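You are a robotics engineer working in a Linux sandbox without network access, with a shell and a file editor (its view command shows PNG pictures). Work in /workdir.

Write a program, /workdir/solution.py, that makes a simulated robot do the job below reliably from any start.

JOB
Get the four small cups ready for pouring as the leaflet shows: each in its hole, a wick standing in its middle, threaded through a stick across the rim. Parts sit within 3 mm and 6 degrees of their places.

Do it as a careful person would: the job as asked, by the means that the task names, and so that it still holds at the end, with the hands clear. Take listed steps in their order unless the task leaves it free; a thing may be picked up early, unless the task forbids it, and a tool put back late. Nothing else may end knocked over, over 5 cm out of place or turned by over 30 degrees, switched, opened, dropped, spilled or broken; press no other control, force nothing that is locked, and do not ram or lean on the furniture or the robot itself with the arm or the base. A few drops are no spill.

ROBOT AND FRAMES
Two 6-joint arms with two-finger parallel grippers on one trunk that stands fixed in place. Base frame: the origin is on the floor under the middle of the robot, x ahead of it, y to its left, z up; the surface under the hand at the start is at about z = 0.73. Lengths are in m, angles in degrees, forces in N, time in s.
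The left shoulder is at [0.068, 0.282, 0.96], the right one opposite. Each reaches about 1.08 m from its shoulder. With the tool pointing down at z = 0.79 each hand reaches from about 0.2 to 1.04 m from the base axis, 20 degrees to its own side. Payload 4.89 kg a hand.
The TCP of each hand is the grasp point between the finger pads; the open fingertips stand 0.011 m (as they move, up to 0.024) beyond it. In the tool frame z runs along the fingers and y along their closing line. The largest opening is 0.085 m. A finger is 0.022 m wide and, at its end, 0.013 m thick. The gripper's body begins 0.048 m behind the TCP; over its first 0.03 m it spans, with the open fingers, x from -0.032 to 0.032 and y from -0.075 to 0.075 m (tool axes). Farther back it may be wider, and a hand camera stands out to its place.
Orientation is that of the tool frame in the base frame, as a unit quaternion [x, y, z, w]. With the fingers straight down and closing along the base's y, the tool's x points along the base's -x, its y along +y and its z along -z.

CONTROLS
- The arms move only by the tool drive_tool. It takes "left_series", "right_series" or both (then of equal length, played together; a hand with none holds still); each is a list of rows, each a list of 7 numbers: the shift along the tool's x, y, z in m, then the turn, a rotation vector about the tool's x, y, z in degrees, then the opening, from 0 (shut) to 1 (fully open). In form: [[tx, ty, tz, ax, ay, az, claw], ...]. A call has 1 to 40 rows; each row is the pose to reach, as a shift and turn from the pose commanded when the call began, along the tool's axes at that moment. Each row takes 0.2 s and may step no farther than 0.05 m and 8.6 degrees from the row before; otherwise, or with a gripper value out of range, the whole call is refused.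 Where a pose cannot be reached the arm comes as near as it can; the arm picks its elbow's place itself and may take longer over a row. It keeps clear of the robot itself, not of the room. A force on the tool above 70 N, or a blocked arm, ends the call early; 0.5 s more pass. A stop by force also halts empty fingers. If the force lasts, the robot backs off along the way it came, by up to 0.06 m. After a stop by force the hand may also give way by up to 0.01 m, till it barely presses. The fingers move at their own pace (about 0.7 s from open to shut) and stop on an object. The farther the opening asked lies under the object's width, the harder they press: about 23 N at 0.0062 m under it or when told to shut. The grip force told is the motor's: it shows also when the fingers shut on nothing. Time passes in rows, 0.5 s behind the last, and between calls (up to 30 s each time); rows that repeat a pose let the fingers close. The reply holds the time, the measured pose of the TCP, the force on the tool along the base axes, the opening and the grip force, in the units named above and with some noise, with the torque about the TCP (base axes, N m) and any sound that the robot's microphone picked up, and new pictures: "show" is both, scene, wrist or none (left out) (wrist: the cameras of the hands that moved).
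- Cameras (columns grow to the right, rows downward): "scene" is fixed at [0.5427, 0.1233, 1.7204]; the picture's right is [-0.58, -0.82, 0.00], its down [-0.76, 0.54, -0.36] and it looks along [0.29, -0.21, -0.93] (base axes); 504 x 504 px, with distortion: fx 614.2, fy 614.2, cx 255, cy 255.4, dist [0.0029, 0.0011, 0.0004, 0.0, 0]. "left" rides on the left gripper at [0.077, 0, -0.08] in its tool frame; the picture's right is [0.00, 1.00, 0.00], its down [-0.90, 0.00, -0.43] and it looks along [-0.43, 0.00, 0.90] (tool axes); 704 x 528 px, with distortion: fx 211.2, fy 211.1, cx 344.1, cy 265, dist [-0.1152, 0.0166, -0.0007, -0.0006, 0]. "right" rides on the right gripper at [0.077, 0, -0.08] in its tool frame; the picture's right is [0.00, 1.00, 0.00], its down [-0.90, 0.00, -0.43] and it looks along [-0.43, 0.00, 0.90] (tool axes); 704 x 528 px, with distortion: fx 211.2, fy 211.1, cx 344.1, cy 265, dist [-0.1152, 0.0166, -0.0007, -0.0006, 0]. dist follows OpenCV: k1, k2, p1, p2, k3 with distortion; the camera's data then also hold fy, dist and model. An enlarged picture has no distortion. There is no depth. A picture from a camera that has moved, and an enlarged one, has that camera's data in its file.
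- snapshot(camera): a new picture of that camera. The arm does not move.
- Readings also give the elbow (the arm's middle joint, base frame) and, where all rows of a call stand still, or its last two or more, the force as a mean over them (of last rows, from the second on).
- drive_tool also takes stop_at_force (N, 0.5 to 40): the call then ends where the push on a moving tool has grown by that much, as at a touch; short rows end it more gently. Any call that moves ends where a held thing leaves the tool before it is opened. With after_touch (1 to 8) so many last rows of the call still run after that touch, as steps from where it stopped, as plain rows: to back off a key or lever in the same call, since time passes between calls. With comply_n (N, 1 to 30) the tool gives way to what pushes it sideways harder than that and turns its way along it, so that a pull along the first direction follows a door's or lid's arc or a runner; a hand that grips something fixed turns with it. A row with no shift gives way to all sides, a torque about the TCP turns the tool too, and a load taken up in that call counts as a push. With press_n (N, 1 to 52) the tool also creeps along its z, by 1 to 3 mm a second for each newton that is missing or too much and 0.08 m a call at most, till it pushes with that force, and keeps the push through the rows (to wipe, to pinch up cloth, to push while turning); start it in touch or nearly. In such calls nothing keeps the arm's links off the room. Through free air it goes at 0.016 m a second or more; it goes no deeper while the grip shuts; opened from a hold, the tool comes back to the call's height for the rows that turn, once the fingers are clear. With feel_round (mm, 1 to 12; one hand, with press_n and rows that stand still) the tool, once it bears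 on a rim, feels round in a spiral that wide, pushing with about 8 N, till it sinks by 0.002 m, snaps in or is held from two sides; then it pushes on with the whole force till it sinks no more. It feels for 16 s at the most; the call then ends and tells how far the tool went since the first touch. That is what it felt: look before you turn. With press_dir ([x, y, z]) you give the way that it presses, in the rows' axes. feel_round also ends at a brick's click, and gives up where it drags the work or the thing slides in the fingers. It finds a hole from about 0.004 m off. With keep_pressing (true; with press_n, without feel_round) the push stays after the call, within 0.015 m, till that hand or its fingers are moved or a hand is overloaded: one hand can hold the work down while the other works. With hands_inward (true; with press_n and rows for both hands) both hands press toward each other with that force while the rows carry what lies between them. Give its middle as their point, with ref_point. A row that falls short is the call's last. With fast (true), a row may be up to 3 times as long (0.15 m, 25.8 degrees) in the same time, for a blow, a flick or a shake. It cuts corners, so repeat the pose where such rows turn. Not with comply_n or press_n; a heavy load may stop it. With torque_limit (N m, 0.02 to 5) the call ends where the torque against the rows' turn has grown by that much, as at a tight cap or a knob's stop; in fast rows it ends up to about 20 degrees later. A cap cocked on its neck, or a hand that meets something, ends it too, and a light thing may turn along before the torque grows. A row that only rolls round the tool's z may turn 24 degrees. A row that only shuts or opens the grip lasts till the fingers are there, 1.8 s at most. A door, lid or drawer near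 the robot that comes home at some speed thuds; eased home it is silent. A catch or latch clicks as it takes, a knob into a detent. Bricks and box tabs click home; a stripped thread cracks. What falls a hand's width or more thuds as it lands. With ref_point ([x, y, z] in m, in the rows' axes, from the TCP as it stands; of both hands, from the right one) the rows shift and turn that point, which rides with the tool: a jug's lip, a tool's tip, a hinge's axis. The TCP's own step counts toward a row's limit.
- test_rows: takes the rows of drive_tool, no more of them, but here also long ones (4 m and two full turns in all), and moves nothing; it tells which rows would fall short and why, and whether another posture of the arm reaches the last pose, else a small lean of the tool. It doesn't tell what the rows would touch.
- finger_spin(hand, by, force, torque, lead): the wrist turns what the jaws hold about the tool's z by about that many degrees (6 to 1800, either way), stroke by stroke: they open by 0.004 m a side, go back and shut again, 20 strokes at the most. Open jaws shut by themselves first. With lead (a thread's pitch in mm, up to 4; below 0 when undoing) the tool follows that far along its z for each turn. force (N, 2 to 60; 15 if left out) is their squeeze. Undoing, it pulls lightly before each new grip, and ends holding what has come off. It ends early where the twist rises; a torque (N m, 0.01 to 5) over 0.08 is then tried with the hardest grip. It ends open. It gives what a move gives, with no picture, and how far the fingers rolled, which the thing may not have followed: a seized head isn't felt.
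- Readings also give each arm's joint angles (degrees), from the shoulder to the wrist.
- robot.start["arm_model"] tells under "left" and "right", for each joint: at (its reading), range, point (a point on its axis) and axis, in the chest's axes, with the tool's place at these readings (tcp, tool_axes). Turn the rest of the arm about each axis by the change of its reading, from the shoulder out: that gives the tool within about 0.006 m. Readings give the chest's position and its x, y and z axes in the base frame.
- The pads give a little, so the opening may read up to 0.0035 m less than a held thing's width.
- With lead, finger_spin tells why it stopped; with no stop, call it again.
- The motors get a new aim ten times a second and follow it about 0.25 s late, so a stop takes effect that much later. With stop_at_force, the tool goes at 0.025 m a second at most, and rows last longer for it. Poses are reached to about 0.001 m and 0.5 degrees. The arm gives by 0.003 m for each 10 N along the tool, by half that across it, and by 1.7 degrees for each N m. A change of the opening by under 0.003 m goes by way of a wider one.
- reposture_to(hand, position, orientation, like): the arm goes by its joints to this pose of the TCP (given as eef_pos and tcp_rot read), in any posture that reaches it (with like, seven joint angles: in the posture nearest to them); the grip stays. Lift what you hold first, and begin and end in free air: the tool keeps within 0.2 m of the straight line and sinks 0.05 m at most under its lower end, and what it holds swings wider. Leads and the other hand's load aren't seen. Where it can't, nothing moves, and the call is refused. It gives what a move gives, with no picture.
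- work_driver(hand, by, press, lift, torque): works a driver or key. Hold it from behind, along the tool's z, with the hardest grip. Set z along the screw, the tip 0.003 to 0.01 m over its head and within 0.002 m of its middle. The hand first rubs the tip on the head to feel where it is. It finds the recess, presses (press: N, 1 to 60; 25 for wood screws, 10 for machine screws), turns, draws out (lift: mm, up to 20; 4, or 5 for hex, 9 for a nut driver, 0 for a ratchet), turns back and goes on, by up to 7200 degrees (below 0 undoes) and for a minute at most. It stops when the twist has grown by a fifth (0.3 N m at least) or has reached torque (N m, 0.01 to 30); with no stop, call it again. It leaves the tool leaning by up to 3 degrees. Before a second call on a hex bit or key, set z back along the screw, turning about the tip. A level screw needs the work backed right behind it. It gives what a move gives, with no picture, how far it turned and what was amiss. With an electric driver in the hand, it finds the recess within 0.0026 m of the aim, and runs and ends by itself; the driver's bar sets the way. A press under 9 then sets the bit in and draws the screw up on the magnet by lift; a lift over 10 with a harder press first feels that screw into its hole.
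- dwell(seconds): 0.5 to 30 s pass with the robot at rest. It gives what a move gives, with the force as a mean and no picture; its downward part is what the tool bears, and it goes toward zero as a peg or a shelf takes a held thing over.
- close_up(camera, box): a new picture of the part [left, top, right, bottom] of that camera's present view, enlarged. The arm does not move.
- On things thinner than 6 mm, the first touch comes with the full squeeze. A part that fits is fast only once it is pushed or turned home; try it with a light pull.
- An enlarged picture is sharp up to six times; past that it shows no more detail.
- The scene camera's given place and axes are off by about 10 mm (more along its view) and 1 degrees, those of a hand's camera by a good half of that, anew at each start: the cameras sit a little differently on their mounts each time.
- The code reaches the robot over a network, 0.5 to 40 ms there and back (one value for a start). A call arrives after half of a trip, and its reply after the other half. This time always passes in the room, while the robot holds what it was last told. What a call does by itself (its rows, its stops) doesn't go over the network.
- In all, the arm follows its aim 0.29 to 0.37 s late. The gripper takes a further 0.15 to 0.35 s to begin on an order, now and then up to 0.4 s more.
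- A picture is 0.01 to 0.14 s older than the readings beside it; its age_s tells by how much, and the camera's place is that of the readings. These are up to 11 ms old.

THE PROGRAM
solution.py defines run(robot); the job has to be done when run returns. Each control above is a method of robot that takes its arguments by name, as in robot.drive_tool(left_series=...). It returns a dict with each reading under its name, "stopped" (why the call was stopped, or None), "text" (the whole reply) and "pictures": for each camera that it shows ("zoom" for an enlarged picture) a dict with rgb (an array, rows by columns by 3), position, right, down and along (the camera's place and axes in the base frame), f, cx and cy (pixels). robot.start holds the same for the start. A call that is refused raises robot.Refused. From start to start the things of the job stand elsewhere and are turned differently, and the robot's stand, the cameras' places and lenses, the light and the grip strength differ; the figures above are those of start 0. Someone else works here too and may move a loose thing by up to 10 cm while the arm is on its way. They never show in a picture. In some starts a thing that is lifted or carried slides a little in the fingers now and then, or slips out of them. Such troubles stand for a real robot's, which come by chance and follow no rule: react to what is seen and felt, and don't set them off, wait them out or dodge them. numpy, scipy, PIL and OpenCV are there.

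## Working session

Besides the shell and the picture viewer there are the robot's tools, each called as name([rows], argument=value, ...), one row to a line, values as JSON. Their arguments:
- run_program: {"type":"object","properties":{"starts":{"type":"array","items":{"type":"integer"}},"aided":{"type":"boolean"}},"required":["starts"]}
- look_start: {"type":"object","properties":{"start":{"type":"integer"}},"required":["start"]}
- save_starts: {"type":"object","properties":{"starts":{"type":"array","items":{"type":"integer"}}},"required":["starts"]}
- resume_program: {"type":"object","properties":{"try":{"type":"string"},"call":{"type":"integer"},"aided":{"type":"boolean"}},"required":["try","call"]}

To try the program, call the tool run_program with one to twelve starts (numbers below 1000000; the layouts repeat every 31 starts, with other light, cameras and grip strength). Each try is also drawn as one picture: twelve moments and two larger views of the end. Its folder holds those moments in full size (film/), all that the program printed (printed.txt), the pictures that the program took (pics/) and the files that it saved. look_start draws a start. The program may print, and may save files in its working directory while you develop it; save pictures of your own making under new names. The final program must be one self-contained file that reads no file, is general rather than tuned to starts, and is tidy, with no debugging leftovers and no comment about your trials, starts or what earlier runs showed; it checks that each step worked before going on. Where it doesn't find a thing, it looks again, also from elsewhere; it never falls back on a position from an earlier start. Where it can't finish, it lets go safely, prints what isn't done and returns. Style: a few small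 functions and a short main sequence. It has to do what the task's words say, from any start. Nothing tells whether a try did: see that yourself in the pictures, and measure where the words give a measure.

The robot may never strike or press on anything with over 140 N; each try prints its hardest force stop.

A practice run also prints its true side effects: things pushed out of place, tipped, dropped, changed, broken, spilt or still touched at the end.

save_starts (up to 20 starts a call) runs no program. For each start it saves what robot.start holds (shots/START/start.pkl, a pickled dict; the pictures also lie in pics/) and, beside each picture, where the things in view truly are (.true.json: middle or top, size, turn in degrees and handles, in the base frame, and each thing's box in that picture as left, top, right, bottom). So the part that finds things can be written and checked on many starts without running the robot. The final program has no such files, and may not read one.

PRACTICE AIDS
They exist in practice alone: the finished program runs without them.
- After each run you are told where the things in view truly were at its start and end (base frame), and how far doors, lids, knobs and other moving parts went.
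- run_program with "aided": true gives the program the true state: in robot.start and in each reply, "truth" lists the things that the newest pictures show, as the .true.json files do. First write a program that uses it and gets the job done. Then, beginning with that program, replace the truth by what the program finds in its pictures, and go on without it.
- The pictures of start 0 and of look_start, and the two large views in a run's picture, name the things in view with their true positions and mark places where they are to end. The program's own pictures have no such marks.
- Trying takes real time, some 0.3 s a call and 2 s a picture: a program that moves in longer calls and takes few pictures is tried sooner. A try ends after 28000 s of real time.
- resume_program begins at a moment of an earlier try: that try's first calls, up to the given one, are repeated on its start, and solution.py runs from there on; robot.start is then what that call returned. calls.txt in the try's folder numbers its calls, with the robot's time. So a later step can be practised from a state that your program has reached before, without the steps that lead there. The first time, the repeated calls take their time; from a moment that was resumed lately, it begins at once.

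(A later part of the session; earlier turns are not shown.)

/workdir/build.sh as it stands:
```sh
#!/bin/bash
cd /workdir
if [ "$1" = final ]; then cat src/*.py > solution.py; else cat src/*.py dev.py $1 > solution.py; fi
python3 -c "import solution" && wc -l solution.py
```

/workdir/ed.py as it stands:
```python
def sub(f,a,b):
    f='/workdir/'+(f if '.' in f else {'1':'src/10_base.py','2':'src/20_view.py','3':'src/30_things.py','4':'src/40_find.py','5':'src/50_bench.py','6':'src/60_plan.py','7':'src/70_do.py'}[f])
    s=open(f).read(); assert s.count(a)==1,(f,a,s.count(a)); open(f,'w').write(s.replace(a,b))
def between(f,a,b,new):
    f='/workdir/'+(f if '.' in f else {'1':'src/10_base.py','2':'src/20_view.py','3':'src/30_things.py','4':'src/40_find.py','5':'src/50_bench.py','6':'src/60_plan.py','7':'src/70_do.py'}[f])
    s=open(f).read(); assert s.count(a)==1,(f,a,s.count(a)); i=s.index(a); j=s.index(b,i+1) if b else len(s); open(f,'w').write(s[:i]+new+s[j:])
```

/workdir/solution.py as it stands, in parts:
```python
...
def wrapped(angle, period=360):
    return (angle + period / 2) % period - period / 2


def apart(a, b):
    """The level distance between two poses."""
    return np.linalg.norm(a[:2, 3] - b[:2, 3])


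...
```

```bash
cd /workdir; sed -n '83,94p;108,120p;132,144p' runs/028_start59/printed.txt | cut -c1-190; sed -n '128,141p' runs/028_start52/printed.txt | cut -c1-190
```

```text
  plan 0s c0.5 left wick -> 2 grip [ 0.  0. 90.] open 18 yaw/lean -15 0 -> -30 0 call 206
    see  wick [62] True 0.88 (720.9 195.3 738.7 y0.0 t0.0) err [ 0.9  0.3 -0.3] true y0.0 t0
    picked w2.4 f33.7 vs plan [-0.3  0.5 -0.1]
    see held wick [63] True 0.84 (720.3 195.2 857.2 y-15.0 t1.1) err [ 2.1 -0.7 -0.8] true y1.0 t0 in-hand change [-0.3  0.2  0.5] [0.5 1.  0. ] w2.4
    see held wick [64] True 0.88 (738.2 -97.0 817.5 y-29.9 t0.4) err [ 2.4 -1.2 -1.5] true y-12.0 t1 in-hand change [ 0.1 -0.1  0. ] [-0.1  0.5  0.2] w2.4
    see  blue cup [64] True 0.77 (737.7 -97.4 746.8 y29.8 t0.0) err [ 0.7 -0.4 -0.2] true y178.0 t0
    release at [-0.5 -0.3 -0.6] touch call 228
    see  holder [65, 66] True 0.83 (737.2 -55.1 766.7 y0.0 t0.0) err [ 0.2 -0.1 -0.3] true y-90.0 t0
    see  blue cup [65, 66] True 0.69 (737.5 -97.8 746.8 y29.8 t0.0) err [ 0.5 -0.8 -0.2] true y178.0 t0
    see  wick [65, 66] True 0.71 (736.0 -96.6 751.8 y-29.6 t0.0) err [ 0.  -0.6 -0.2] true y-11.0 t0
  => blue cup 2 True [ 0.4 -1.2] old
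  => wick 2 False [-1.1  0. ] new
    see  wick [72] True 0.86 (764.0 147.0 738.7 y-0.0 t0.0) err [ 1.  -0.  -0.3] true y0.0 t0
    picked w2.4 f33.8 vs plan [-0.7 -0.2 -0.2]
    see held wick [73] True 0.85 (766.8 149.8 858.4 y-15.0 t1.2) err [ 1.8  0.5 -0.6] true y2.0 t0 in-hand change [-0.8  0.2  0.4] [0.  1.3 0.1] w2.4
    see held wick [74] True 0.88 (736.1 -18.2 815.6 y-29.9 t0.5) err [ 2.5 -0.2 -1.4] true y-12.0 t1 in-hand change [ 0.1 -0.1 -0.1] [-0.   0.3  0.1] w2.4
    see  green cup [74] True 0.73 (736.9 -14.1 746.8 y-29.9 t0.0) err [ 0.9 -0.1 -0.2] true y41.0 t0
    see held wick [75] True 0.87 (736.4 -12.3 817.4 y-30.0 t0.3) err [ 2.5 -1.6 -0.6] true y-12.0 t1 in-hand change [-0.1  0.1  0.2] [-0.1  0.2  0.1] w2.4
    see  green cup [75] True 0.69 (737.1 -14.4 746.8 y-29.9 t0.0) err [ 1.1 -0.4 -0.2] true y41.0 t0
    release at [-0.1  0.3 -0.6] touch call 271
    see  holder [76, 77] True 0.82 (737.5 -55.1 766.7 y0.0 t0.0) err [ 0.5 -0.1 -0.3] true y-90.0 t0
    see  green cup [76, 77] True 0.70 (736.6 -14.3 746.8 y-29.9 t0.0) err [ 0.6 -0.3 -0.2] true y41.0 t0
    see  wick [76, 77] True 0.71 (735.6 -13.1 751.8 y-30.1 t0.0) err [ 0.6 -0.1 -0.2] true y-12.0 t0
  => green cup 1 True [-0.8 -0.7] old
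  => wick 1 False [-1.8  0.5] new
  => wick 1 True [-1.1 -0.7] new
  plan 0s c0.4 left wick -> 0 grip [ 0.  0. 90.] open 18 yaw/lean -15 0 -> -30 0 call 301
    see  wick [83] True 0.74 (849.8 147.1 738.7 y-0.0 t0.0) err [ 0.8  0.1 -0.3] true y0.0 t0
    picked w2.5 f33.3 vs plan [ 0.  -0.   0.6]
    see held wick [84] True 0.79 (851.8 144.7 856.0 y-15.0 t0.9) err [ 1.5 -0.4 -1. ] true y1.0 t0 in-hand change [-0.6  0.2  0.3] [0.1 0.9 0.1] w2.5
    see held wick [85] True 0.89 (737.4 69.2 817.7 y-29.7 t0.7) err [ 1.7 -0.2 -1.3] true y-12.0 t1 in-hand change [-0.2 -0.   0.3] [-0.1  0.5  0. ] w2.5
    see  orange cup [85] True 0.75 (738.0 68.5 746.8 y30.4 t0.0) err [-0.   0.5 -0.2] true y5.0 t0
    release at [-0.4  0.4 -0.8] touch call 314
    see  holder [86, 87] True 0.80 (737.5 -55.2 766.7 y0.0 t0.0) err [ 0.5 -0.2 -0.3] true y-90.0 t0
    see  orange cup [86, 87] True 0.68 (738.2 68.1 746.7 y30.4 t0.0) err [ 0.2  0.1 -0.3] true y5.0 t0
    see  wick [86, 87] True 0.74 (736.9 69.9 751.7 y-29.8 t0.0) err [-0.1 -0.1 -0.3] true y-12.0 t0
  => orange cup 0 True [ 0.8 -1.2] old
  => wick 0 False [-0.4  0.6] new
    see  holder [80, 81] True 0.77 (737.9 -4.8 767.2 y0.2 t0.0) err [0.9 0.2 0.2] true y-90.0 t0
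    see  orange cup [80, 81] True 0.65 (737.2 119.5 747.2 y45.6 t0.0) err [0.2 0.5 0.2] true y-6.0 t0
    see  wick [80, 81] True 0.72 (737.2 119.9 752.2 y-29.6 t0.0) err [0.2 0.9 0.2] true y-12.0 t0
  => orange cup 0 True [-0.2 -0.2] old
  => wick 0 True [-0.2  0.2] new
    see  stick [82, 83] True 0.90 (947.3 -313.7 730.8 y22.5 t0.4) err [ 0.3  0.3 -1.2] true y22.0 t0
  plan 0s c1.6 right stick -> 0 grip [-0.   0.  22.4] open 28 yaw/lean 22 0 -> 0 0 call 294
    see  stick [84] True 0.92 (946.5 -313.5 731.7 y22.5 t0.0) err [-0.5  0.5 -0.3] true y22.0 t0
    picked w17.7 f13.0 vs plan [-0.1 -0.   0.1]
    see held stick [85] True 0.67 (944.7 -314.9 859.4 y22.3 t1.6) err [-1.3  0.1  0.4] true y22.0 t1 in-hand change [0.7 0.9 0.2] [-1.6 -0.1  0.3] w17.7
    see  wick [86, 87] True 0.69 (737.0 120.1 751.6 y-29.6 t0.2) err [-0.1  1.2 -0.4] true y-12.0 t0
    see held stick [88] True 0.82 (735.9 120.2 857.1 y0.6 t1.4) err [-1.1  1.2  0.1] true y0.0 t2 in-hand change [ 0.   0.2 -0.2] [ 1.4  0.2 -0.4] w17.7
    release at [ 0.3 -1.7 -0.3] no touch call 312
    see  holder [89, 90] True 0.79 (737.4 -4.7 767.2 y0.5 t0.0) err [0.4 0.2 0.2] true y-90.0 t0
```

```bash
cd /workdir; grep -n "wrapped" dev.py x_*.py tp.py dv.py | head -3; python3 - <<'EOF'
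from ed import *
between('1','def wrapped(','def apart(','')
EOF
./build.sh final; cp solution.py final_a.py; grep -n "truth\|pickle\|open(\|DEV" solution.py
```

```text
x_drag.py:19:            yaw = wrapped(t['yaw'] + 90, 180)
x_drag.py:44:                np.cross(d, got)[2] * 1000, wrapped(t2['yaw'] - t['yaw'], 180), f))
1742 solution.py
```

run_program(starts=[1012,1013,1014,1015,1016,1017,1018,1019,1020,1021,1022,1023])

```text
start 1012: the program ran to its end; ended at 823 s after 416 calls; force stops 0; side effects: none; picture: runs/029_start1012/film.png
truly, at the start (base frame, m): small paper cup middle [0.895, -0.146, 0.77], turned 0.0 degrees; long wick middle [0.77, 0.145, 0.784], turned 0.0 degrees; drilled craft stick middle [0.777, -0.47, 0.732], turned 54.0 degrees; small paper cup middle [0.895, 0.02, 0.77], turned 40.0 degrees; long wick middle [0.813, 0.097, 0.784], turned 0.0 degrees; drilled craft stick middle [0.918, -0.422, 0.74], turned 61.0 degrees; small paper cup middle [0.935, -0.245, 0.77], turned 155.0 degrees; long wick middle [0.856, 0.145, 0.784], turned 0.0 degrees; drilled craft stick middle [0.828, -0.356, 0.74], turned -177.0 degrees; small paper cup middle [0.895, -0.063, 0.77], turned 120.0 degrees; long wick middle [0.899, 0.097, 0.784], turned 0.0 degrees; drilled craft stick middle [0.97, -0.369, 0.737], turned 154.0 degrees; polka dot cup holder middle [0.787, -0.105, 0.753], turned -90.0 degrees
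truly, at the end (base frame, m): small paper cup middle [0.786, 0.019, 0.778], turned 2.0 degrees; long wick middle [0.787, -0.23, 0.797], turned -61.0 degrees; drilled craft stick middle [0.787, -0.146, 0.811], turned 0.0 degrees; small paper cup middle [0.787, -0.063, 0.778], turned 41.0 degrees; long wick middle [0.787, -0.146, 0.797], turned -18.0 degrees; drilled craft stick middle [0.787, -0.063, 0.811], turned 0.0 degrees; small paper cup middle [0.787, -0.147, 0.778], turned 167.0 degrees; long wick middle [0.788, -0.063, 0.797], turned -12.0 degrees; drilled craft stick middle [0.787, -0.23, 0.811], turned -180.0 degrees; small paper cup middle [0.786, -0.23, 0.778], turned 119.0 degrees; long wick middle [0.787, 0.02, 0.797], turned -13.0 degrees; drilled craft stick middle [0.788, 0.019, 0.811], turned 180.0 degrees

start 1013: the program ran to its end; ended at 764 s after 409 calls; force stops 0; side effects: none; picture: runs/029_start1013/film.png
truly, at the start (base frame, m): small paper cup middle [0.885, -0.067, 0.77], turned -21.0 degrees; long wick middle [0.72, 0.245, 0.784], turned 0.0 degrees; drilled craft stick middle [0.713, -0.26, 0.752], turned -90.0 degrees; small paper cup middle [0.845, 0.12, 0.77], turned 40.0 degrees; long wick middle [0.763, 0.197, 0.784], turned 0.0 degrees; drilled craft stick middle [0.74, -0.343, 0.737], turned -141.0 degrees; small paper cup middle [0.855, -0.164, 0.77], turned 148.0 degrees; long wick middle [0.806, 0.245, 0.784], turned 0.0 degrees; drilled craft stick middle [0.814, -0.348, 0.737], turned 112.0 degrees; small paper cup middle [0.845, 0.037, 0.77], turned 120.0 degrees; long wick middle [0.849, 0.197, 0.784], turned 0.0 degrees; drilled craft stick middle [0.947, -0.314, 0.732], turned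 22.0 degrees; polka dot cup holder middle [0.737, -0.005, 0.753], turned -90.0 degrees; cup board middle [0.785, -0.02, 0.74], turned -90.0 degrees
truly, at the end (base frame, m): small paper cup middle [0.737, 0.12, 0.778], turned -6.0 degrees; long wick middle [0.737, 0.036, 0.797], turned -12.0 degrees; drilled craft stick middle [0.737, -0.129, 0.811], turned -180.0 degrees; small paper cup middle [0.736, 0.036, 0.778], turned 42.0 degrees; long wick middle [0.737, -0.047, 0.797], turned -12.0 degrees; drilled craft stick middle [0.737, 0.036, 0.811], turned -180.0 degrees; small paper cup middle [0.737, -0.048, 0.778], turned 161.0 degrees; long wick middle [0.736, -0.129, 0.797], turned -27.0 degrees; drilled craft stick middle [0.736, -0.047, 0.811], turned 179.0 degrees; small paper cup middle [0.737, -0.128, 0.778], turned 106.0 degrees; long wick middle [0.736, 0.12, 0.797], turned -12.0 degrees; drilled craft stick middle [0.737, 0.119, 0.811], turned 0.0 degrees; door middle [0.05, -0.672, 0.999], turned to 0.0 degrees (shut 0.0, open 100.0)
truly, parts that move: door turns from 0 (shut) to 100 (open) degrees: 0 at the start, 0 to 0 on the way, 0 at the end

start 1014: the program ran to its end; ended at 3340 s after 1716 calls; force stops 0; side effects: none; picture: runs/029_start1014/film.png
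truly, at the start (base frame, m): small paper cup middle [0.845, -0.046, 0.77], turned 0.0 degrees; long wick middle [0.72, 0.245, 0.784], turned 0.0 degrees; drilled craft stick middle [0.672, -0.24, 0.739], turned 162.0 degrees; small paper cup middle [0.845, 0.12, 0.77], turned 40.0 degrees; long wick middle [0.763, 0.197, 0.784], turned 0.0 degrees; drilled craft stick middle [0.913, -0.34, 0.737], turned -22.0 degrees; small paper cup middle [0.845, -0.129, 0.77], turned 80.0 degrees; long wick middle [0.806, 0.245, 0.784], turned 0.0 degrees; drilled craft stick middle [0.789, -0.351, 0.737], turned 78.0 degrees; small paper cup middle [0.845, 0.037, 0.77], turned 120.0 degrees; long wick middle [0.849, 0.197, 0.784], turned 0.0 degrees; drilled craft stick middle [0.927, -0.177, 0.732], turned -95.0 degrees; polka dot cup holder middle [0.737, -0.005, 0.753], turned -90.0 degrees; cup board middle [0.785, -0.02, 0.74], turned -90.0 degrees
truly, at the end (base frame, m): small paper cup middle [0.736, 0.119, 0.778], turned 20.0 degrees; long wick middle [0.736, 0.12, 0.797], turned -12.0 degrees; drilled craft stick middle [0.737, -0.13, 0.811], turned 180.0 degrees; small paper cup middle [0.737, 0.036, 0.778], turned 43.0 degrees; long wick middle [0.736, -0.13, 0.797], turned -27.0 degrees; drilled craft stick middle [0.839, 0.07, 0.74], turned 30.0 degrees; small paper cup middle [0.736, -0.046, 0.778], turned 96.0 degrees; long wick middle [0.737, 0.036, 0.797], turned -12.0 degrees; drilled craft stick middle [0.736, 0.12, 0.811], turned 0.0 degrees; small paper cup middle [0.738, -0.129, 0.778], turned 108.0 degrees; long wick middle [0.73, -0.049, 0.797], turned -14.0 degrees; drilled craft stick middle [0.736, 0.036, 0.811], turned 180.0 degrees; door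 middle [0.05, -0.672, 0.999], turned to 0.0 degrees (shut 0.0, open 100.0)
truly, parts that move: door turns from 0 (shut) to 100 (open) degrees: 0 at the start, 0 to 0 on the way, 0 at the end
Looking again: the stick is not where it was.
Looking again: the wick does not keep still in the fingers.
Looking again: no wick is found that can be taken.
Looking again: no wick is found that can be taken.
Looking again: no wick is found that can be taken.
Looking again: the fingers missed the wick.
Looking again: no wick is found that can be taken.
Looking again: no wick is found that can be taken.
Looking again: the fingers missed the wick.
Looking again: no wick is found that can be taken.
Giving up: no wick is found that can be taken.
Not done: the wick at the blue cup's hole.
Not done: the stick at the blue cup's hole.

start 1015: the program ran to its end; ended at 697 s after 392 calls; force stops 0; side effects: none; picture: runs/029_start1015/film.png
truly, at the start (base frame, m): small paper cup middle [0.845, -0.096, 0.77], turned 0.0 degrees; long wick middle [0.72, 0.195, 0.784], turned 0.0 degrees; drilled craft stick middle [0.692, -0.317, 0.74], turned -147.0 degrees; small paper cup middle [0.831, 0.091, 0.77], turned 80.0 degrees; long wick middle [0.763, 0.147, 0.784], turned 0.0 degrees; drilled craft stick middle [0.936, -0.399, 0.732], turned -157.0 degrees; small paper cup middle [0.858, -0.204, 0.77], turned -26.0 degrees; long wick middle [0.806, 0.195, 0.784], turned 0.0 degrees; drilled craft stick middle [0.786, -0.416, 0.732], turned 19.0 degrees; small paper cup middle [0.845, -0.013, 0.77], turned 120.0 degrees; long wick middle [0.849, 0.147, 0.784], turned 0.0 degrees; drilled craft stick middle [0.927, -0.318, 0.737], turned -161.0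 degrees; polka dot cup holder middle [0.737, -0.055, 0.753], turned -90.0 degrees; cup board middle [0.785, -0.07, 0.74], turned -90.0 degrees; cup leaflet middle [1.04, -0.06, 0.863], turned -93.0 degrees
truly, at the end (base frame, m): small paper cup middle [0.737, 0.07, 0.778], turned 1.0 degrees; long wick middle [0.736, -0.013, 0.797], turned -12.0 degrees; drilled craft stick middle [0.736, -0.179, 0.811], turned 180.0 degrees; small paper cup middle [0.736, -0.013, 0.778], turned 98.0 degrees; long wick middle [0.736, -0.18, 0.797], turned -27.0 degrees; drilled craft stick middle [0.737, 0.069, 0.811], turned 180.0 degrees; small paper cup middle [0.737, -0.097, 0.778], turned -11.0 degrees; long wick middle [0.736, -0.096, 0.797], turned -12.0 degrees; drilled craft stick middle [0.737, -0.013, 0.811], turned 0.0 degrees; small paper cup middle [0.736, -0.18, 0.778], turned 121.0 degrees; long wick middle [0.736, 0.07, 0.797], turned -12.0 degrees; drilled craft stick middle [0.738, -0.097, 0.811], turned -180.0 degrees

start 1016: the program ran to its end; ended at 993 s after 542 calls; force stops 0; side effects: none; picture: runs/029_start1016/film.png
truly, at the start (base frame, m): small paper cup middle [0.845, -0.097, 0.77], turned 0.0 degrees; long wick middle [0.72, 0.195, 0.784], turned 0.0 degrees; drilled craft stick middle [0.692, -0.374, 0.74], turned 25.0 degrees; small paper cup middle [0.845, 0.069, 0.77], turned 40.0 degrees; long wick middle [0.763, 0.147, 0.784], turned 0.0 degrees; drilled craft stick middle [0.906, -0.277, 0.738], turned 38.0 degrees; small paper cup middle [0.88, -0.187, 0.77], turned 34.0 degrees; long wick middle [0.806, 0.195, 0.784], turned 0.0 degrees; drilled craft stick middle [0.809, -0.31, 0.752],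 turned -90.0 degrees; small paper cup middle [0.845, -0.014, 0.77], turned 120.0 degrees; long wick middle [0.849, 0.147, 0.784], turned 0.0 degrees; drilled craft stick middle [0.946, -0.377, 0.732], turned 141.0 degrees; polka dot cup holder middle [0.737, -0.055, 0.753], turned -90.0 degrees; cup board middle [0.785, -0.07, 0.74], turned -90.0 degrees
truly, at the end (base frame, m): small paper cup middle [0.737, 0.069, 0.778], turned 7.0 degrees; long wick middle [0.737, 0.069, 0.797], turned -12.0 degrees; drilled craft stick middle [0.737, -0.18, 0.811], turned 0.0 degrees; small paper cup middle [0.737, -0.013, 0.778], turned 42.0 degrees; long wick middle [0.737, -0.18, 0.797], turned -30.0 degrees; drilled craft stick middle [0.738, -0.097, 0.811], turned 0.0 degrees; small paper cup middle [0.737, -0.097, 0.778], turned 51.0 degrees; long wick middle [0.737, -0.096, 0.797], turned -11.0 degrees; drilled craft stick middle [0.738, -0.013, 0.811], turned -177.0 degrees; small paper cup middle [0.736, -0.18, 0.778], turned 122.0 degrees; long wick middle [0.737, -0.013, 0.797], turned -3.0 degrees; drilled craft stick middle [0.738, 0.069, 0.811], turned 180.0 degrees
Looking again: the holder is not seen.
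Looking again: the holder is not seen.
Looking again: the left hand was stopped: stopped in row 10 (left hand): the held thing left the tool; the commanded pose is now the measured one.
Looking again: the left hand was stopped: stopped in row 10 (left hand): the held thing left the tool; the commanded pose is now the measured one.

start 1017: the program ran to its end; ended at 866 s after 474 calls; force stops 0; side effects: none; picture: runs/029_start1017/film.png
truly, at the start (base frame, m): small paper cup middle [0.845, -0.146, 0.77], turned 0.0 degrees; long wick middle [0.72, 0.145, 0.784], turned 0.0 degrees; drilled craft stick middle [0.652, -0.419, 0.737], turned 179.0 degrees; small paper cup middle [0.845, 0.02, 0.77], turned 40.0 degrees; long wick middle [0.763, 0.097, 0.784], turned 0.0 degrees; drilled craft stick middle [0.922, -0.191, 0.732], turned -81.0 degrees; small paper cup middle [0.845, -0.229, 0.77], turned 80.0 degrees; long wick middle [0.806, 0.145, 0.784], turned 0.0 degrees; drilled craft stick middle [0.896, -0.472, 0.732], turned 125.0 degrees; small paper cup middle [0.845, -0.063, 0.77], turned 120.0 degrees; long wick middle [0.849, 0.097, 0.784], turned 0.0 degrees; drilled craft stick middle [0.894, -0.352, 0.74], turned 174.0 degrees; polka dot cup holder middle [0.737, -0.105, 0.753], turned -90.0 degrees; cup board middle [0.785, -0.12, 0.74], turned -90.0 degrees
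truly, at the end (base frame, m): small paper cup middle [0.738, 0.019, 0.778], turned 5.0 degrees; long wick middle [0.737, -0.23, 0.797], turned -30.0 degrees; drilled craft stick middle [0.737, -0.064, 0.811], turned -180.0 degrees; small paper cup middle [0.738, -0.064, 0.778], turned 44.0 degrees; long wick middle [0.738, 0.019, 0.797], turned -3.0 degrees; drilled craft stick middle [0.736, -0.229, 0.811], turned 180.0 degrees; small paper cup middle [0.737, -0.147, 0.778], turned 96.0 degrees; long wick middle [0.738, -0.063, 0.797], turned -12.0 degrees; drilled craft stick middle [0.737, 0.018, 0.811], turned 180.0 degrees; small paper cup middle [0.737, -0.23, 0.778], turned 108.0 degrees; long wick middle [0.737, -0.147, 0.797], turned -27.0 degrees; drilled craft stick middle [0.738, -0.147, 0.811], turned 180.0 degrees
Looking again: the left hand was stopped: stopped in row 3 (left hand): the held thing left the tool; the commanded pose is now the measured one.

start 1018: the program ran to its end; ended at 1056 s after 574 calls; force stops 0; side effects: none; picture: runs/029_start1018/film.png
truly, at the start (base frame, m): small paper cup middle [0.845, 0.004, 0.77], turned 0.0 degrees; long wick middle [0.72, 0.295, 0.784], turned 0.0 degrees; drilled craft stick middle [0.708, -0.285, 0.732], turned -1.0 degrees; small paper cup middle [0.845, 0.17, 0.77], turned 40.0 degrees; long wick middle [0.763, 0.247, 0.784], turned 0.0 degrees; drilled craft stick middle [0.674, -0.229, 0.739], turned -60.0 degrees; small paper cup middle [0.845, -0.079, 0.77], turned 80.0 degrees; long wick middle [0.806, 0.295, 0.784], turned 0.0 degrees; drilled craft stick middle [0.846, -0.153, 0.74], turned 14.0 degrees; small paper cup middle [0.929, 0.034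, 0.761], turned -95.0 degrees; long wick middle [0.849, 0.247, 0.784], turned 0.0 degrees; drilled craft stick middle [0.995, -0.244, 0.732], turned 135.0 degrees; polka dot cup holder middle [0.737, 0.045, 0.753], turned -90.0 degrees
truly, at the end (base frame, m): small paper cup middle [0.737, 0.17, 0.778], turned 11.0 degrees; long wick middle [0.736, 0.087, 0.797], turned -12.0 degrees; drilled craft stick middle [0.737, 0.004, 0.811], turned 0.0 degrees; small paper cup middle [0.737, 0.086, 0.778], turned 22.0 degrees; long wick middle [0.737, 0.004, 0.797], turned -12.0 degrees; drilled craft stick middle [0.737, 0.169, 0.811], turned 0.0 degrees; small paper cup middle [0.737, 0.004, 0.778], turned -28.0 degrees; long wick middle [0.736, -0.079, 0.797], turned -12.0 degrees; drilled craft stick middle [0.737, 0.085, 0.811], turned 0.0 degrees; small paper cup middle [0.736, -0.079, 0.778], turned -95.0 degrees; long wick middle [0.736, 0.169, 0.797], turned 3.0 degrees; drilled craft stick middle [0.736, -0.08, 0.811], turned 180.0 degrees; door middle [0.05, -0.622, 0.999], turned to 0.0 degrees (shut 0.0, open 100.0)
truly, parts that move: door turns from 0 (shut) to 100 (open) degrees: 0 at the start, 0 to 0 on the way, 0 at the end
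Looking again: the left hand was stopped: stopped in row 5 (left hand): the held thing left the tool; the commanded pose is now the measured one.
Looking again: the blue cup is not where it was.
Looking again: the right hand was stopped: stopped in row 9 (right hand): the held thing left the tool; the commanded pose is now the measured one.

start 1019: the program ran to its end; ended at 816 s after 457 calls; force stops 0; side effects: none; picture: runs/029_start1019/film.png
truly, at the start (base frame, m): small paper cup middle [0.913, -0.074, 0.766], turned 149.0 degrees; long wick middle [0.72, 0.245, 0.784], turned 0.0 degrees; drilled craft stick middle [0.686, -0.306, 0.74], turned 152.0 degrees; small paper cup middle [0.845, 0.12, 0.77], turned 40.0 degrees; long wick middle [0.763, 0.197, 0.784], turned 0.0 degrees; drilled craft stick middle [0.654, -0.211, 0.737], turned -37.0 degrees; small paper cup middle [0.925, -0.177, 0.761], turned 168.0 degrees; long wick middle [0.806, 0.245, 0.784], turned 0.0 degrees; drilled craft stick middle [0.734, -0.351, 0.737], turned 59.0 degrees; small paper cup middle [0.845, 0.037, 0.77], turned 120.0 degrees; long wick middle [0.849, 0.197, 0.784], turned 0.0 degrees; drilled craft stick middle [0.874, -0.342, 0.738], turned -38.0 degrees; polka dot cup holder middle [0.737, -0.005, 0.753], turned -90.0 degrees; cup board middle [0.785, -0.02, 0.74], turned -90.0 degrees
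truly, at the end (base frame, m): small paper cup middle [0.737, 0.12, 0.778], turned 179.0 degrees; long wick middle [0.736, -0.047, 0.797], turned -11.0 degrees; drilled craft stick middle [0.736, -0.13, 0.811], turned -180.0 degrees; small paper cup middle [0.737, 0.038, 0.778], turned 41.0 degrees; long wick middle [0.737, -0.129, 0.797], turned -26.0 degrees; drilled craft stick middle [0.738, 0.118, 0.811], turned 0.0 degrees; small paper cup middle [0.737, -0.048, 0.778], turned -176.0 degrees; long wick middle [0.737, 0.119, 0.797], turned -12.0 degrees; drilled craft stick middle [0.736, -0.047, 0.811], turned 0.0 degrees; small paper cup middle [0.737, -0.128, 0.778], turned 110.0 degrees; long wick middle [0.736, 0.037, 0.797], turned -11.0 degrees; drilled craft stick middle [0.736, 0.036, 0.811], turned 0.0 degrees; door middle [0.05, -0.672, 0.999], turned to 0.0 degrees (shut 0.0, open 100.0)
truly, parts that move: door turns from 0 (shut) to 100 (open) degrees: 0 at the start, 0 to 0 on the way, 0 at the end

start 1020: the program ran to its end; ended at 744 s after 400 calls; force stops 0; side effects: none; picture: runs/029_start1020/film.png
truly, at the start (base frame, m): small paper cup middle [0.845, -0.096, 0.77], turned 0.0 degrees; long wick middle [0.72, 0.195, 0.784], turned 0.0 degrees; drilled craft stick middle [0.697, -0.358, 0.74], turned 168.0 degrees; small paper cup middle [0.845, 0.07, 0.77], turned 40.0 degrees; long wick middle [0.763, 0.147, 0.784], turned 0.0 degrees; drilled craft stick middle [0.772, -0.403, 0.737], turned 112.0 degrees; small paper cup middle [0.916, -0.185, 0.765], turned 163.0 degrees; long wick middle [0.806, 0.195, 0.784], turned 0.0 degrees; drilled craft stick middle [0.859, -0.402, 0.737], turned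 70.0 degrees; small paper cup middle [0.845, -0.013, 0.77], turned 120.0 degrees; long wick middle [0.849, 0.147, 0.784], turned 0.0 degrees; drilled craft stick middle [0.905, -0.305, 0.738], turned -56.0 degrees; polka dot cup holder middle [0.737, -0.055, 0.753], turned -90.0 degrees; cup board middle [0.785, -0.07, 0.74], turned -90.0 degrees
truly, at the end (base frame, m): small paper cup middle [0.737, 0.069, 0.778], turned 3.0 degrees; long wick middle [0.737, -0.096, 0.797], turned -26.0 degrees; drilled craft stick middle [0.736, -0.181, 0.811], turned 180.0 degrees; small paper cup middle [0.737, -0.013, 0.778], turned 40.0 degrees; long wick middle [0.738, -0.014, 0.797], turned -11.0 degrees; drilled craft stick middle [0.737, 0.069, 0.811], turned -180.0 degrees; small paper cup middle [0.736, -0.096, 0.778], turned -180.0 degrees; long wick middle [0.736, -0.18, 0.797], turned -26.0 degrees; drilled craft stick middle [0.737, -0.013, 0.811], turned 0.0 degrees; small paper cup middle [0.737, -0.181, 0.778], turned 122.0 degrees; long wick middle [0.737, 0.069, 0.797], turned -11.0 degrees; drilled craft stick middle [0.738, -0.096, 0.811], turned 1.0 degrees

start 1021: the program ran to its end; ended at 752 s after 409 calls; force stops 0; side effects: none; picture: runs/029_start1021/film.png
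truly, at the start (base frame, m): small paper cup middle [0.845, -0.146, 0.77], turned 0.0 degrees; long wick middle [0.72, 0.145, 0.784], turned 0.0 degrees; drilled craft stick middle [0.684, -0.374, 0.74], turned -152.0 degrees; small paper cup middle [0.845, 0.02, 0.77], turned 40.0 degrees; long wick middle [0.763, 0.097, 0.784], turned 0.0 degrees; drilled craft stick middle [0.921, -0.414, 0.736], turned 128.0 degrees; small paper cup middle [0.908, -0.238, 0.766], turned -116.0 degrees; long wick middle [0.806, 0.145, 0.784], turned 0.0 degrees; drilled craft stick middle [0.864, -0.361, 0.74], turned 177.0 degrees; small paper cup middle [0.845, -0.063, 0.77], turned 120.0 degrees; long wick middle [0.849, 0.097, 0.784], turned 0.0 degrees; drilled craft stick middle [0.873, -0.459, 0.736], turned 52.0 degrees
truly, at the end (base frame, m): small paper cup middle [0.737, 0.02, 0.778], turned 3.0 degrees; long wick middle [0.737, 0.02, 0.797], turned -3.0 degrees; drilled craft stick middle [0.737, -0.065, 0.811], turned 180.0 degrees; small paper cup middle [0.737, -0.063, 0.778], turned 41.0 degrees; long wick middle [0.737, -0.064, 0.797], turned -3.0 degrees; drilled craft stick middle [0.737, 0.02, 0.811], turned -179.0 degrees; small paper cup middle [0.737, -0.145, 0.778], turned -98.0 degrees; long wick middle [0.738, -0.231, 0.797], turned -26.0 degrees; drilled craft stick middle [0.736, -0.147, 0.811], turned -180.0 degrees; small paper cup middle [0.737, -0.231, 0.778], turned 122.0 degrees; long wick middle [0.737, -0.146, 0.797], turned -26.0 degrees; drilled craft stick middle [0.738, -0.231, 0.811], turned 0.0 degrees

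start 1022: the program ran to its end; ended at 881 s after 466 calls; force stops 0; side effects: none; picture: runs/029_start1022/film.png
truly, at the start (base frame, m): small paper cup middle [0.895, 0.004, 0.77], turned 0.0 degrees; long wick middle [0.77, 0.295, 0.784], turned 0.0 degrees; drilled craft stick middle [0.707, -0.25, 0.736], turned -111.0 degrees; small paper cup middle [0.895, 0.17, 0.77], turned 40.0 degrees; long wick middle [0.813, 0.247, 0.784], turned 0.0 degrees; drilled craft stick middle [0.792, -0.157, 0.74], turned 164.0 degrees; small paper cup middle [0.895, -0.079, 0.77], turned 80.0 degrees; long wick middle [0.856, 0.295, 0.784], turned 0.0 degrees; drilled craft stick middle [0.823, -0.29, 0.738], turned 122.0 degrees; small paper cup middle [0.895, 0.087, 0.77], turned 120.0 degrees; long wick middle [0.899, 0.247, 0.784], turned 0.0 degrees; drilled craft stick middle [0.969, -0.235, 0.737], turned -139.0 degrees; polka dot cup holder middle [0.787, 0.045, 0.753], turned -90.0 degrees
truly, at the end (base frame, m): small paper cup middle [0.788, 0.169, 0.778], turned 12.0 degrees; long wick middle [0.786, 0.087, 0.797], turned -12.0 degrees; drilled craft stick middle [0.789, 0.17, 0.811], turned 0.0 degrees; small paper cup middle [0.786, 0.087, 0.778], turned 41.0 degrees; long wick middle [0.788, 0.17, 0.797], turned 3.0 degrees; drilled craft stick middle [0.787, -0.079, 0.811], turned -180.0 degrees; small paper cup middle [0.786, 0.003, 0.778], turned 95.0 degrees; long wick middle [0.786, -0.08, 0.797], turned -12.0 degrees; drilled craft stick middle [0.786, 0.087, 0.811], turned -180.0 degrees; small paper cup middle [0.787, -0.08, 0.778], turned -69.0 degrees; long wick middle [0.787, 0.004, 0.797], turned -12.0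 degrees; drilled craft stick middle [0.787, 0.004, 0.811], turned 180.0 degrees; door middle [0.1, -0.622, 0.999], turned to 0.0 degrees (shut 0.0, open 100.0)
truly, parts that move: door turns from 0 (shut) to 100 (open) degrees: 0 at the start, 0 to 0 on the way, 0 at the end
Looking again: the left hand was stopped: stopped in row 9 (left hand): the held thing left the tool; the commanded pose is now the measured one.

start 1023: the program ran to its end; ended at 832 s after 441 calls; force stops 0; side effects: none; picture: runs/029_start1023/film.png
truly, at the start (base frame, m): small paper cup middle [0.895, -0.046, 0.77], turned 0.0 degrees; long wick middle [0.77, 0.245, 0.784], turned 0.0 degrees; drilled craft stick middle [0.705, -0.357, 0.732], turned 101.0 degrees; small paper cup middle [0.895, 0.12, 0.77], turned 40.0 degrees; long wick middle [0.813, 0.197, 0.784], turned 0.0 degrees; drilled craft stick middle [0.803, -0.332, 0.736], turned 0.0 degrees; small paper cup middle [0.895, -0.129, 0.77], turned 80.0 degrees; long wick middle [0.856, 0.245, 0.784], turned 0.0 degrees; drilled craft stick middle [0.999, -0.315, 0.732], turned -118.0 degrees; small paper cup middle [0.895, 0.037, 0.77], turned 120.0 degrees; long wick middle [0.899, 0.197, 0.784], turned 0.0 degrees; drilled craft stick middle [0.958, -0.215, 0.738], turned -39.0 degrees; polka dot cup holder middle [0.787, -0.005, 0.753], turned -90.0 degrees
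truly, at the end (base frame, m): small paper cup middle [0.786, 0.119, 0.778], turned 1.0 degrees; long wick middle [0.787, -0.129, 0.797], turned -12.0 degrees; drilled craft stick middle [0.787, 0.119, 0.811], turned 180.0 degrees; small paper cup middle [0.786, 0.037, 0.778], turned 41.0 degrees; long wick middle [0.787, 0.119, 0.797], turned 3.0 degrees; drilled craft stick middle [0.787, -0.13, 0.811], turned 0.0 degrees; small paper cup middle [0.787, -0.048, 0.778], turned 95.0 degrees; long wick middle [0.787, -0.046, 0.797], turned -11.0 degrees; drilled craft stick middle [0.789, -0.047, 0.811], turned 180.0 degrees; small paper cup middle [0.786, -0.129, 0.778], turned 122.0 degrees; long wick middle [0.786, 0.038, 0.797], turned -12.0 degrees; drilled craft stick middle [0.788, 0.037, 0.811], turned 0.0 degrees; door middle [0.1, -0.672, 0.999], turned to 0.0 degrees (shut 0.0, open 100.0)
truly, parts that move: door turns from 0 (shut) to 100 (open) degrees: 0 at the start, 0 to 0 on the way, 0 at the end
```

```bash
cd /workdir; ls; wc -l src/*.py; cmp solution.py final_a.py && echo same; ls runs/029_start1014 | head; cat runs/029_start1014/printed.txt | head -60
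```

```text
base.py
bg
build.sh
dev.py
dev_collect.py
dims.py
dv.py
e1.py
e2.py
e3.py
e4.py
e5.py
e6.py
e7.py
e8.py
e9.py
ed.py
ev.sh
exp1.py
explore.py
final_a.py
leaflets.json
lg.py
lg.sh
mc1.txt
mont.py
o1.txt
o2.txt
pics
runs
shots
solution.py
src
src_v1
src_v2
src_v3
src_v4
src_v5
src_v6
start0
stop1.py
t1.py
t10.py
t11.py
t12.py
t13.py
t14.py
t15.py
t16.py
t17.py
t18.py
t19.py
t2.py
t20.py
t21.py
t22.py
t23.py
t24.py
t25.py
t26.py
t27.py
t28.py
t29.py
t3.py
t30.py
t31.py
t4.py
t5.py
t6.py
t7.py
t8.py
t9.py
t_b.py
t_cal.py
t_cal2.py
tab.py
tp.py
tq.py
v
x_cup.py
x_drag.py
x_drop.py
x_reach.py
  304 src/10_base.py
  214 src/20_view.py
  311 src/30_things.py
  147 src/40_find.py
  365 src/50_bench.py
  171 src/60_plan.py
  230 src/70_do.py
 1742 total
same
calls.txt
film
film.png
pics
printed.txt
solution.py
Looking again: the stick is not where it was.
Looking again: the wick does not keep still in the fingers.
Looking again: no wick is found that can be taken.
Looking again: no wick is found that can be taken.
Looking again: no wick is found that can be taken.
Looking again: the fingers missed the wick.
Looking again: no wick is found that can be taken.
Looking again: no wick is found that can be taken.
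Looking again: the fingers missed the wick.
Looking again: no wick is found that can be taken.
Giving up: no wick is found that can be taken.
Not done: the wick at the blue cup's hole.
Not done: the stick at the blue cup's hole.
```

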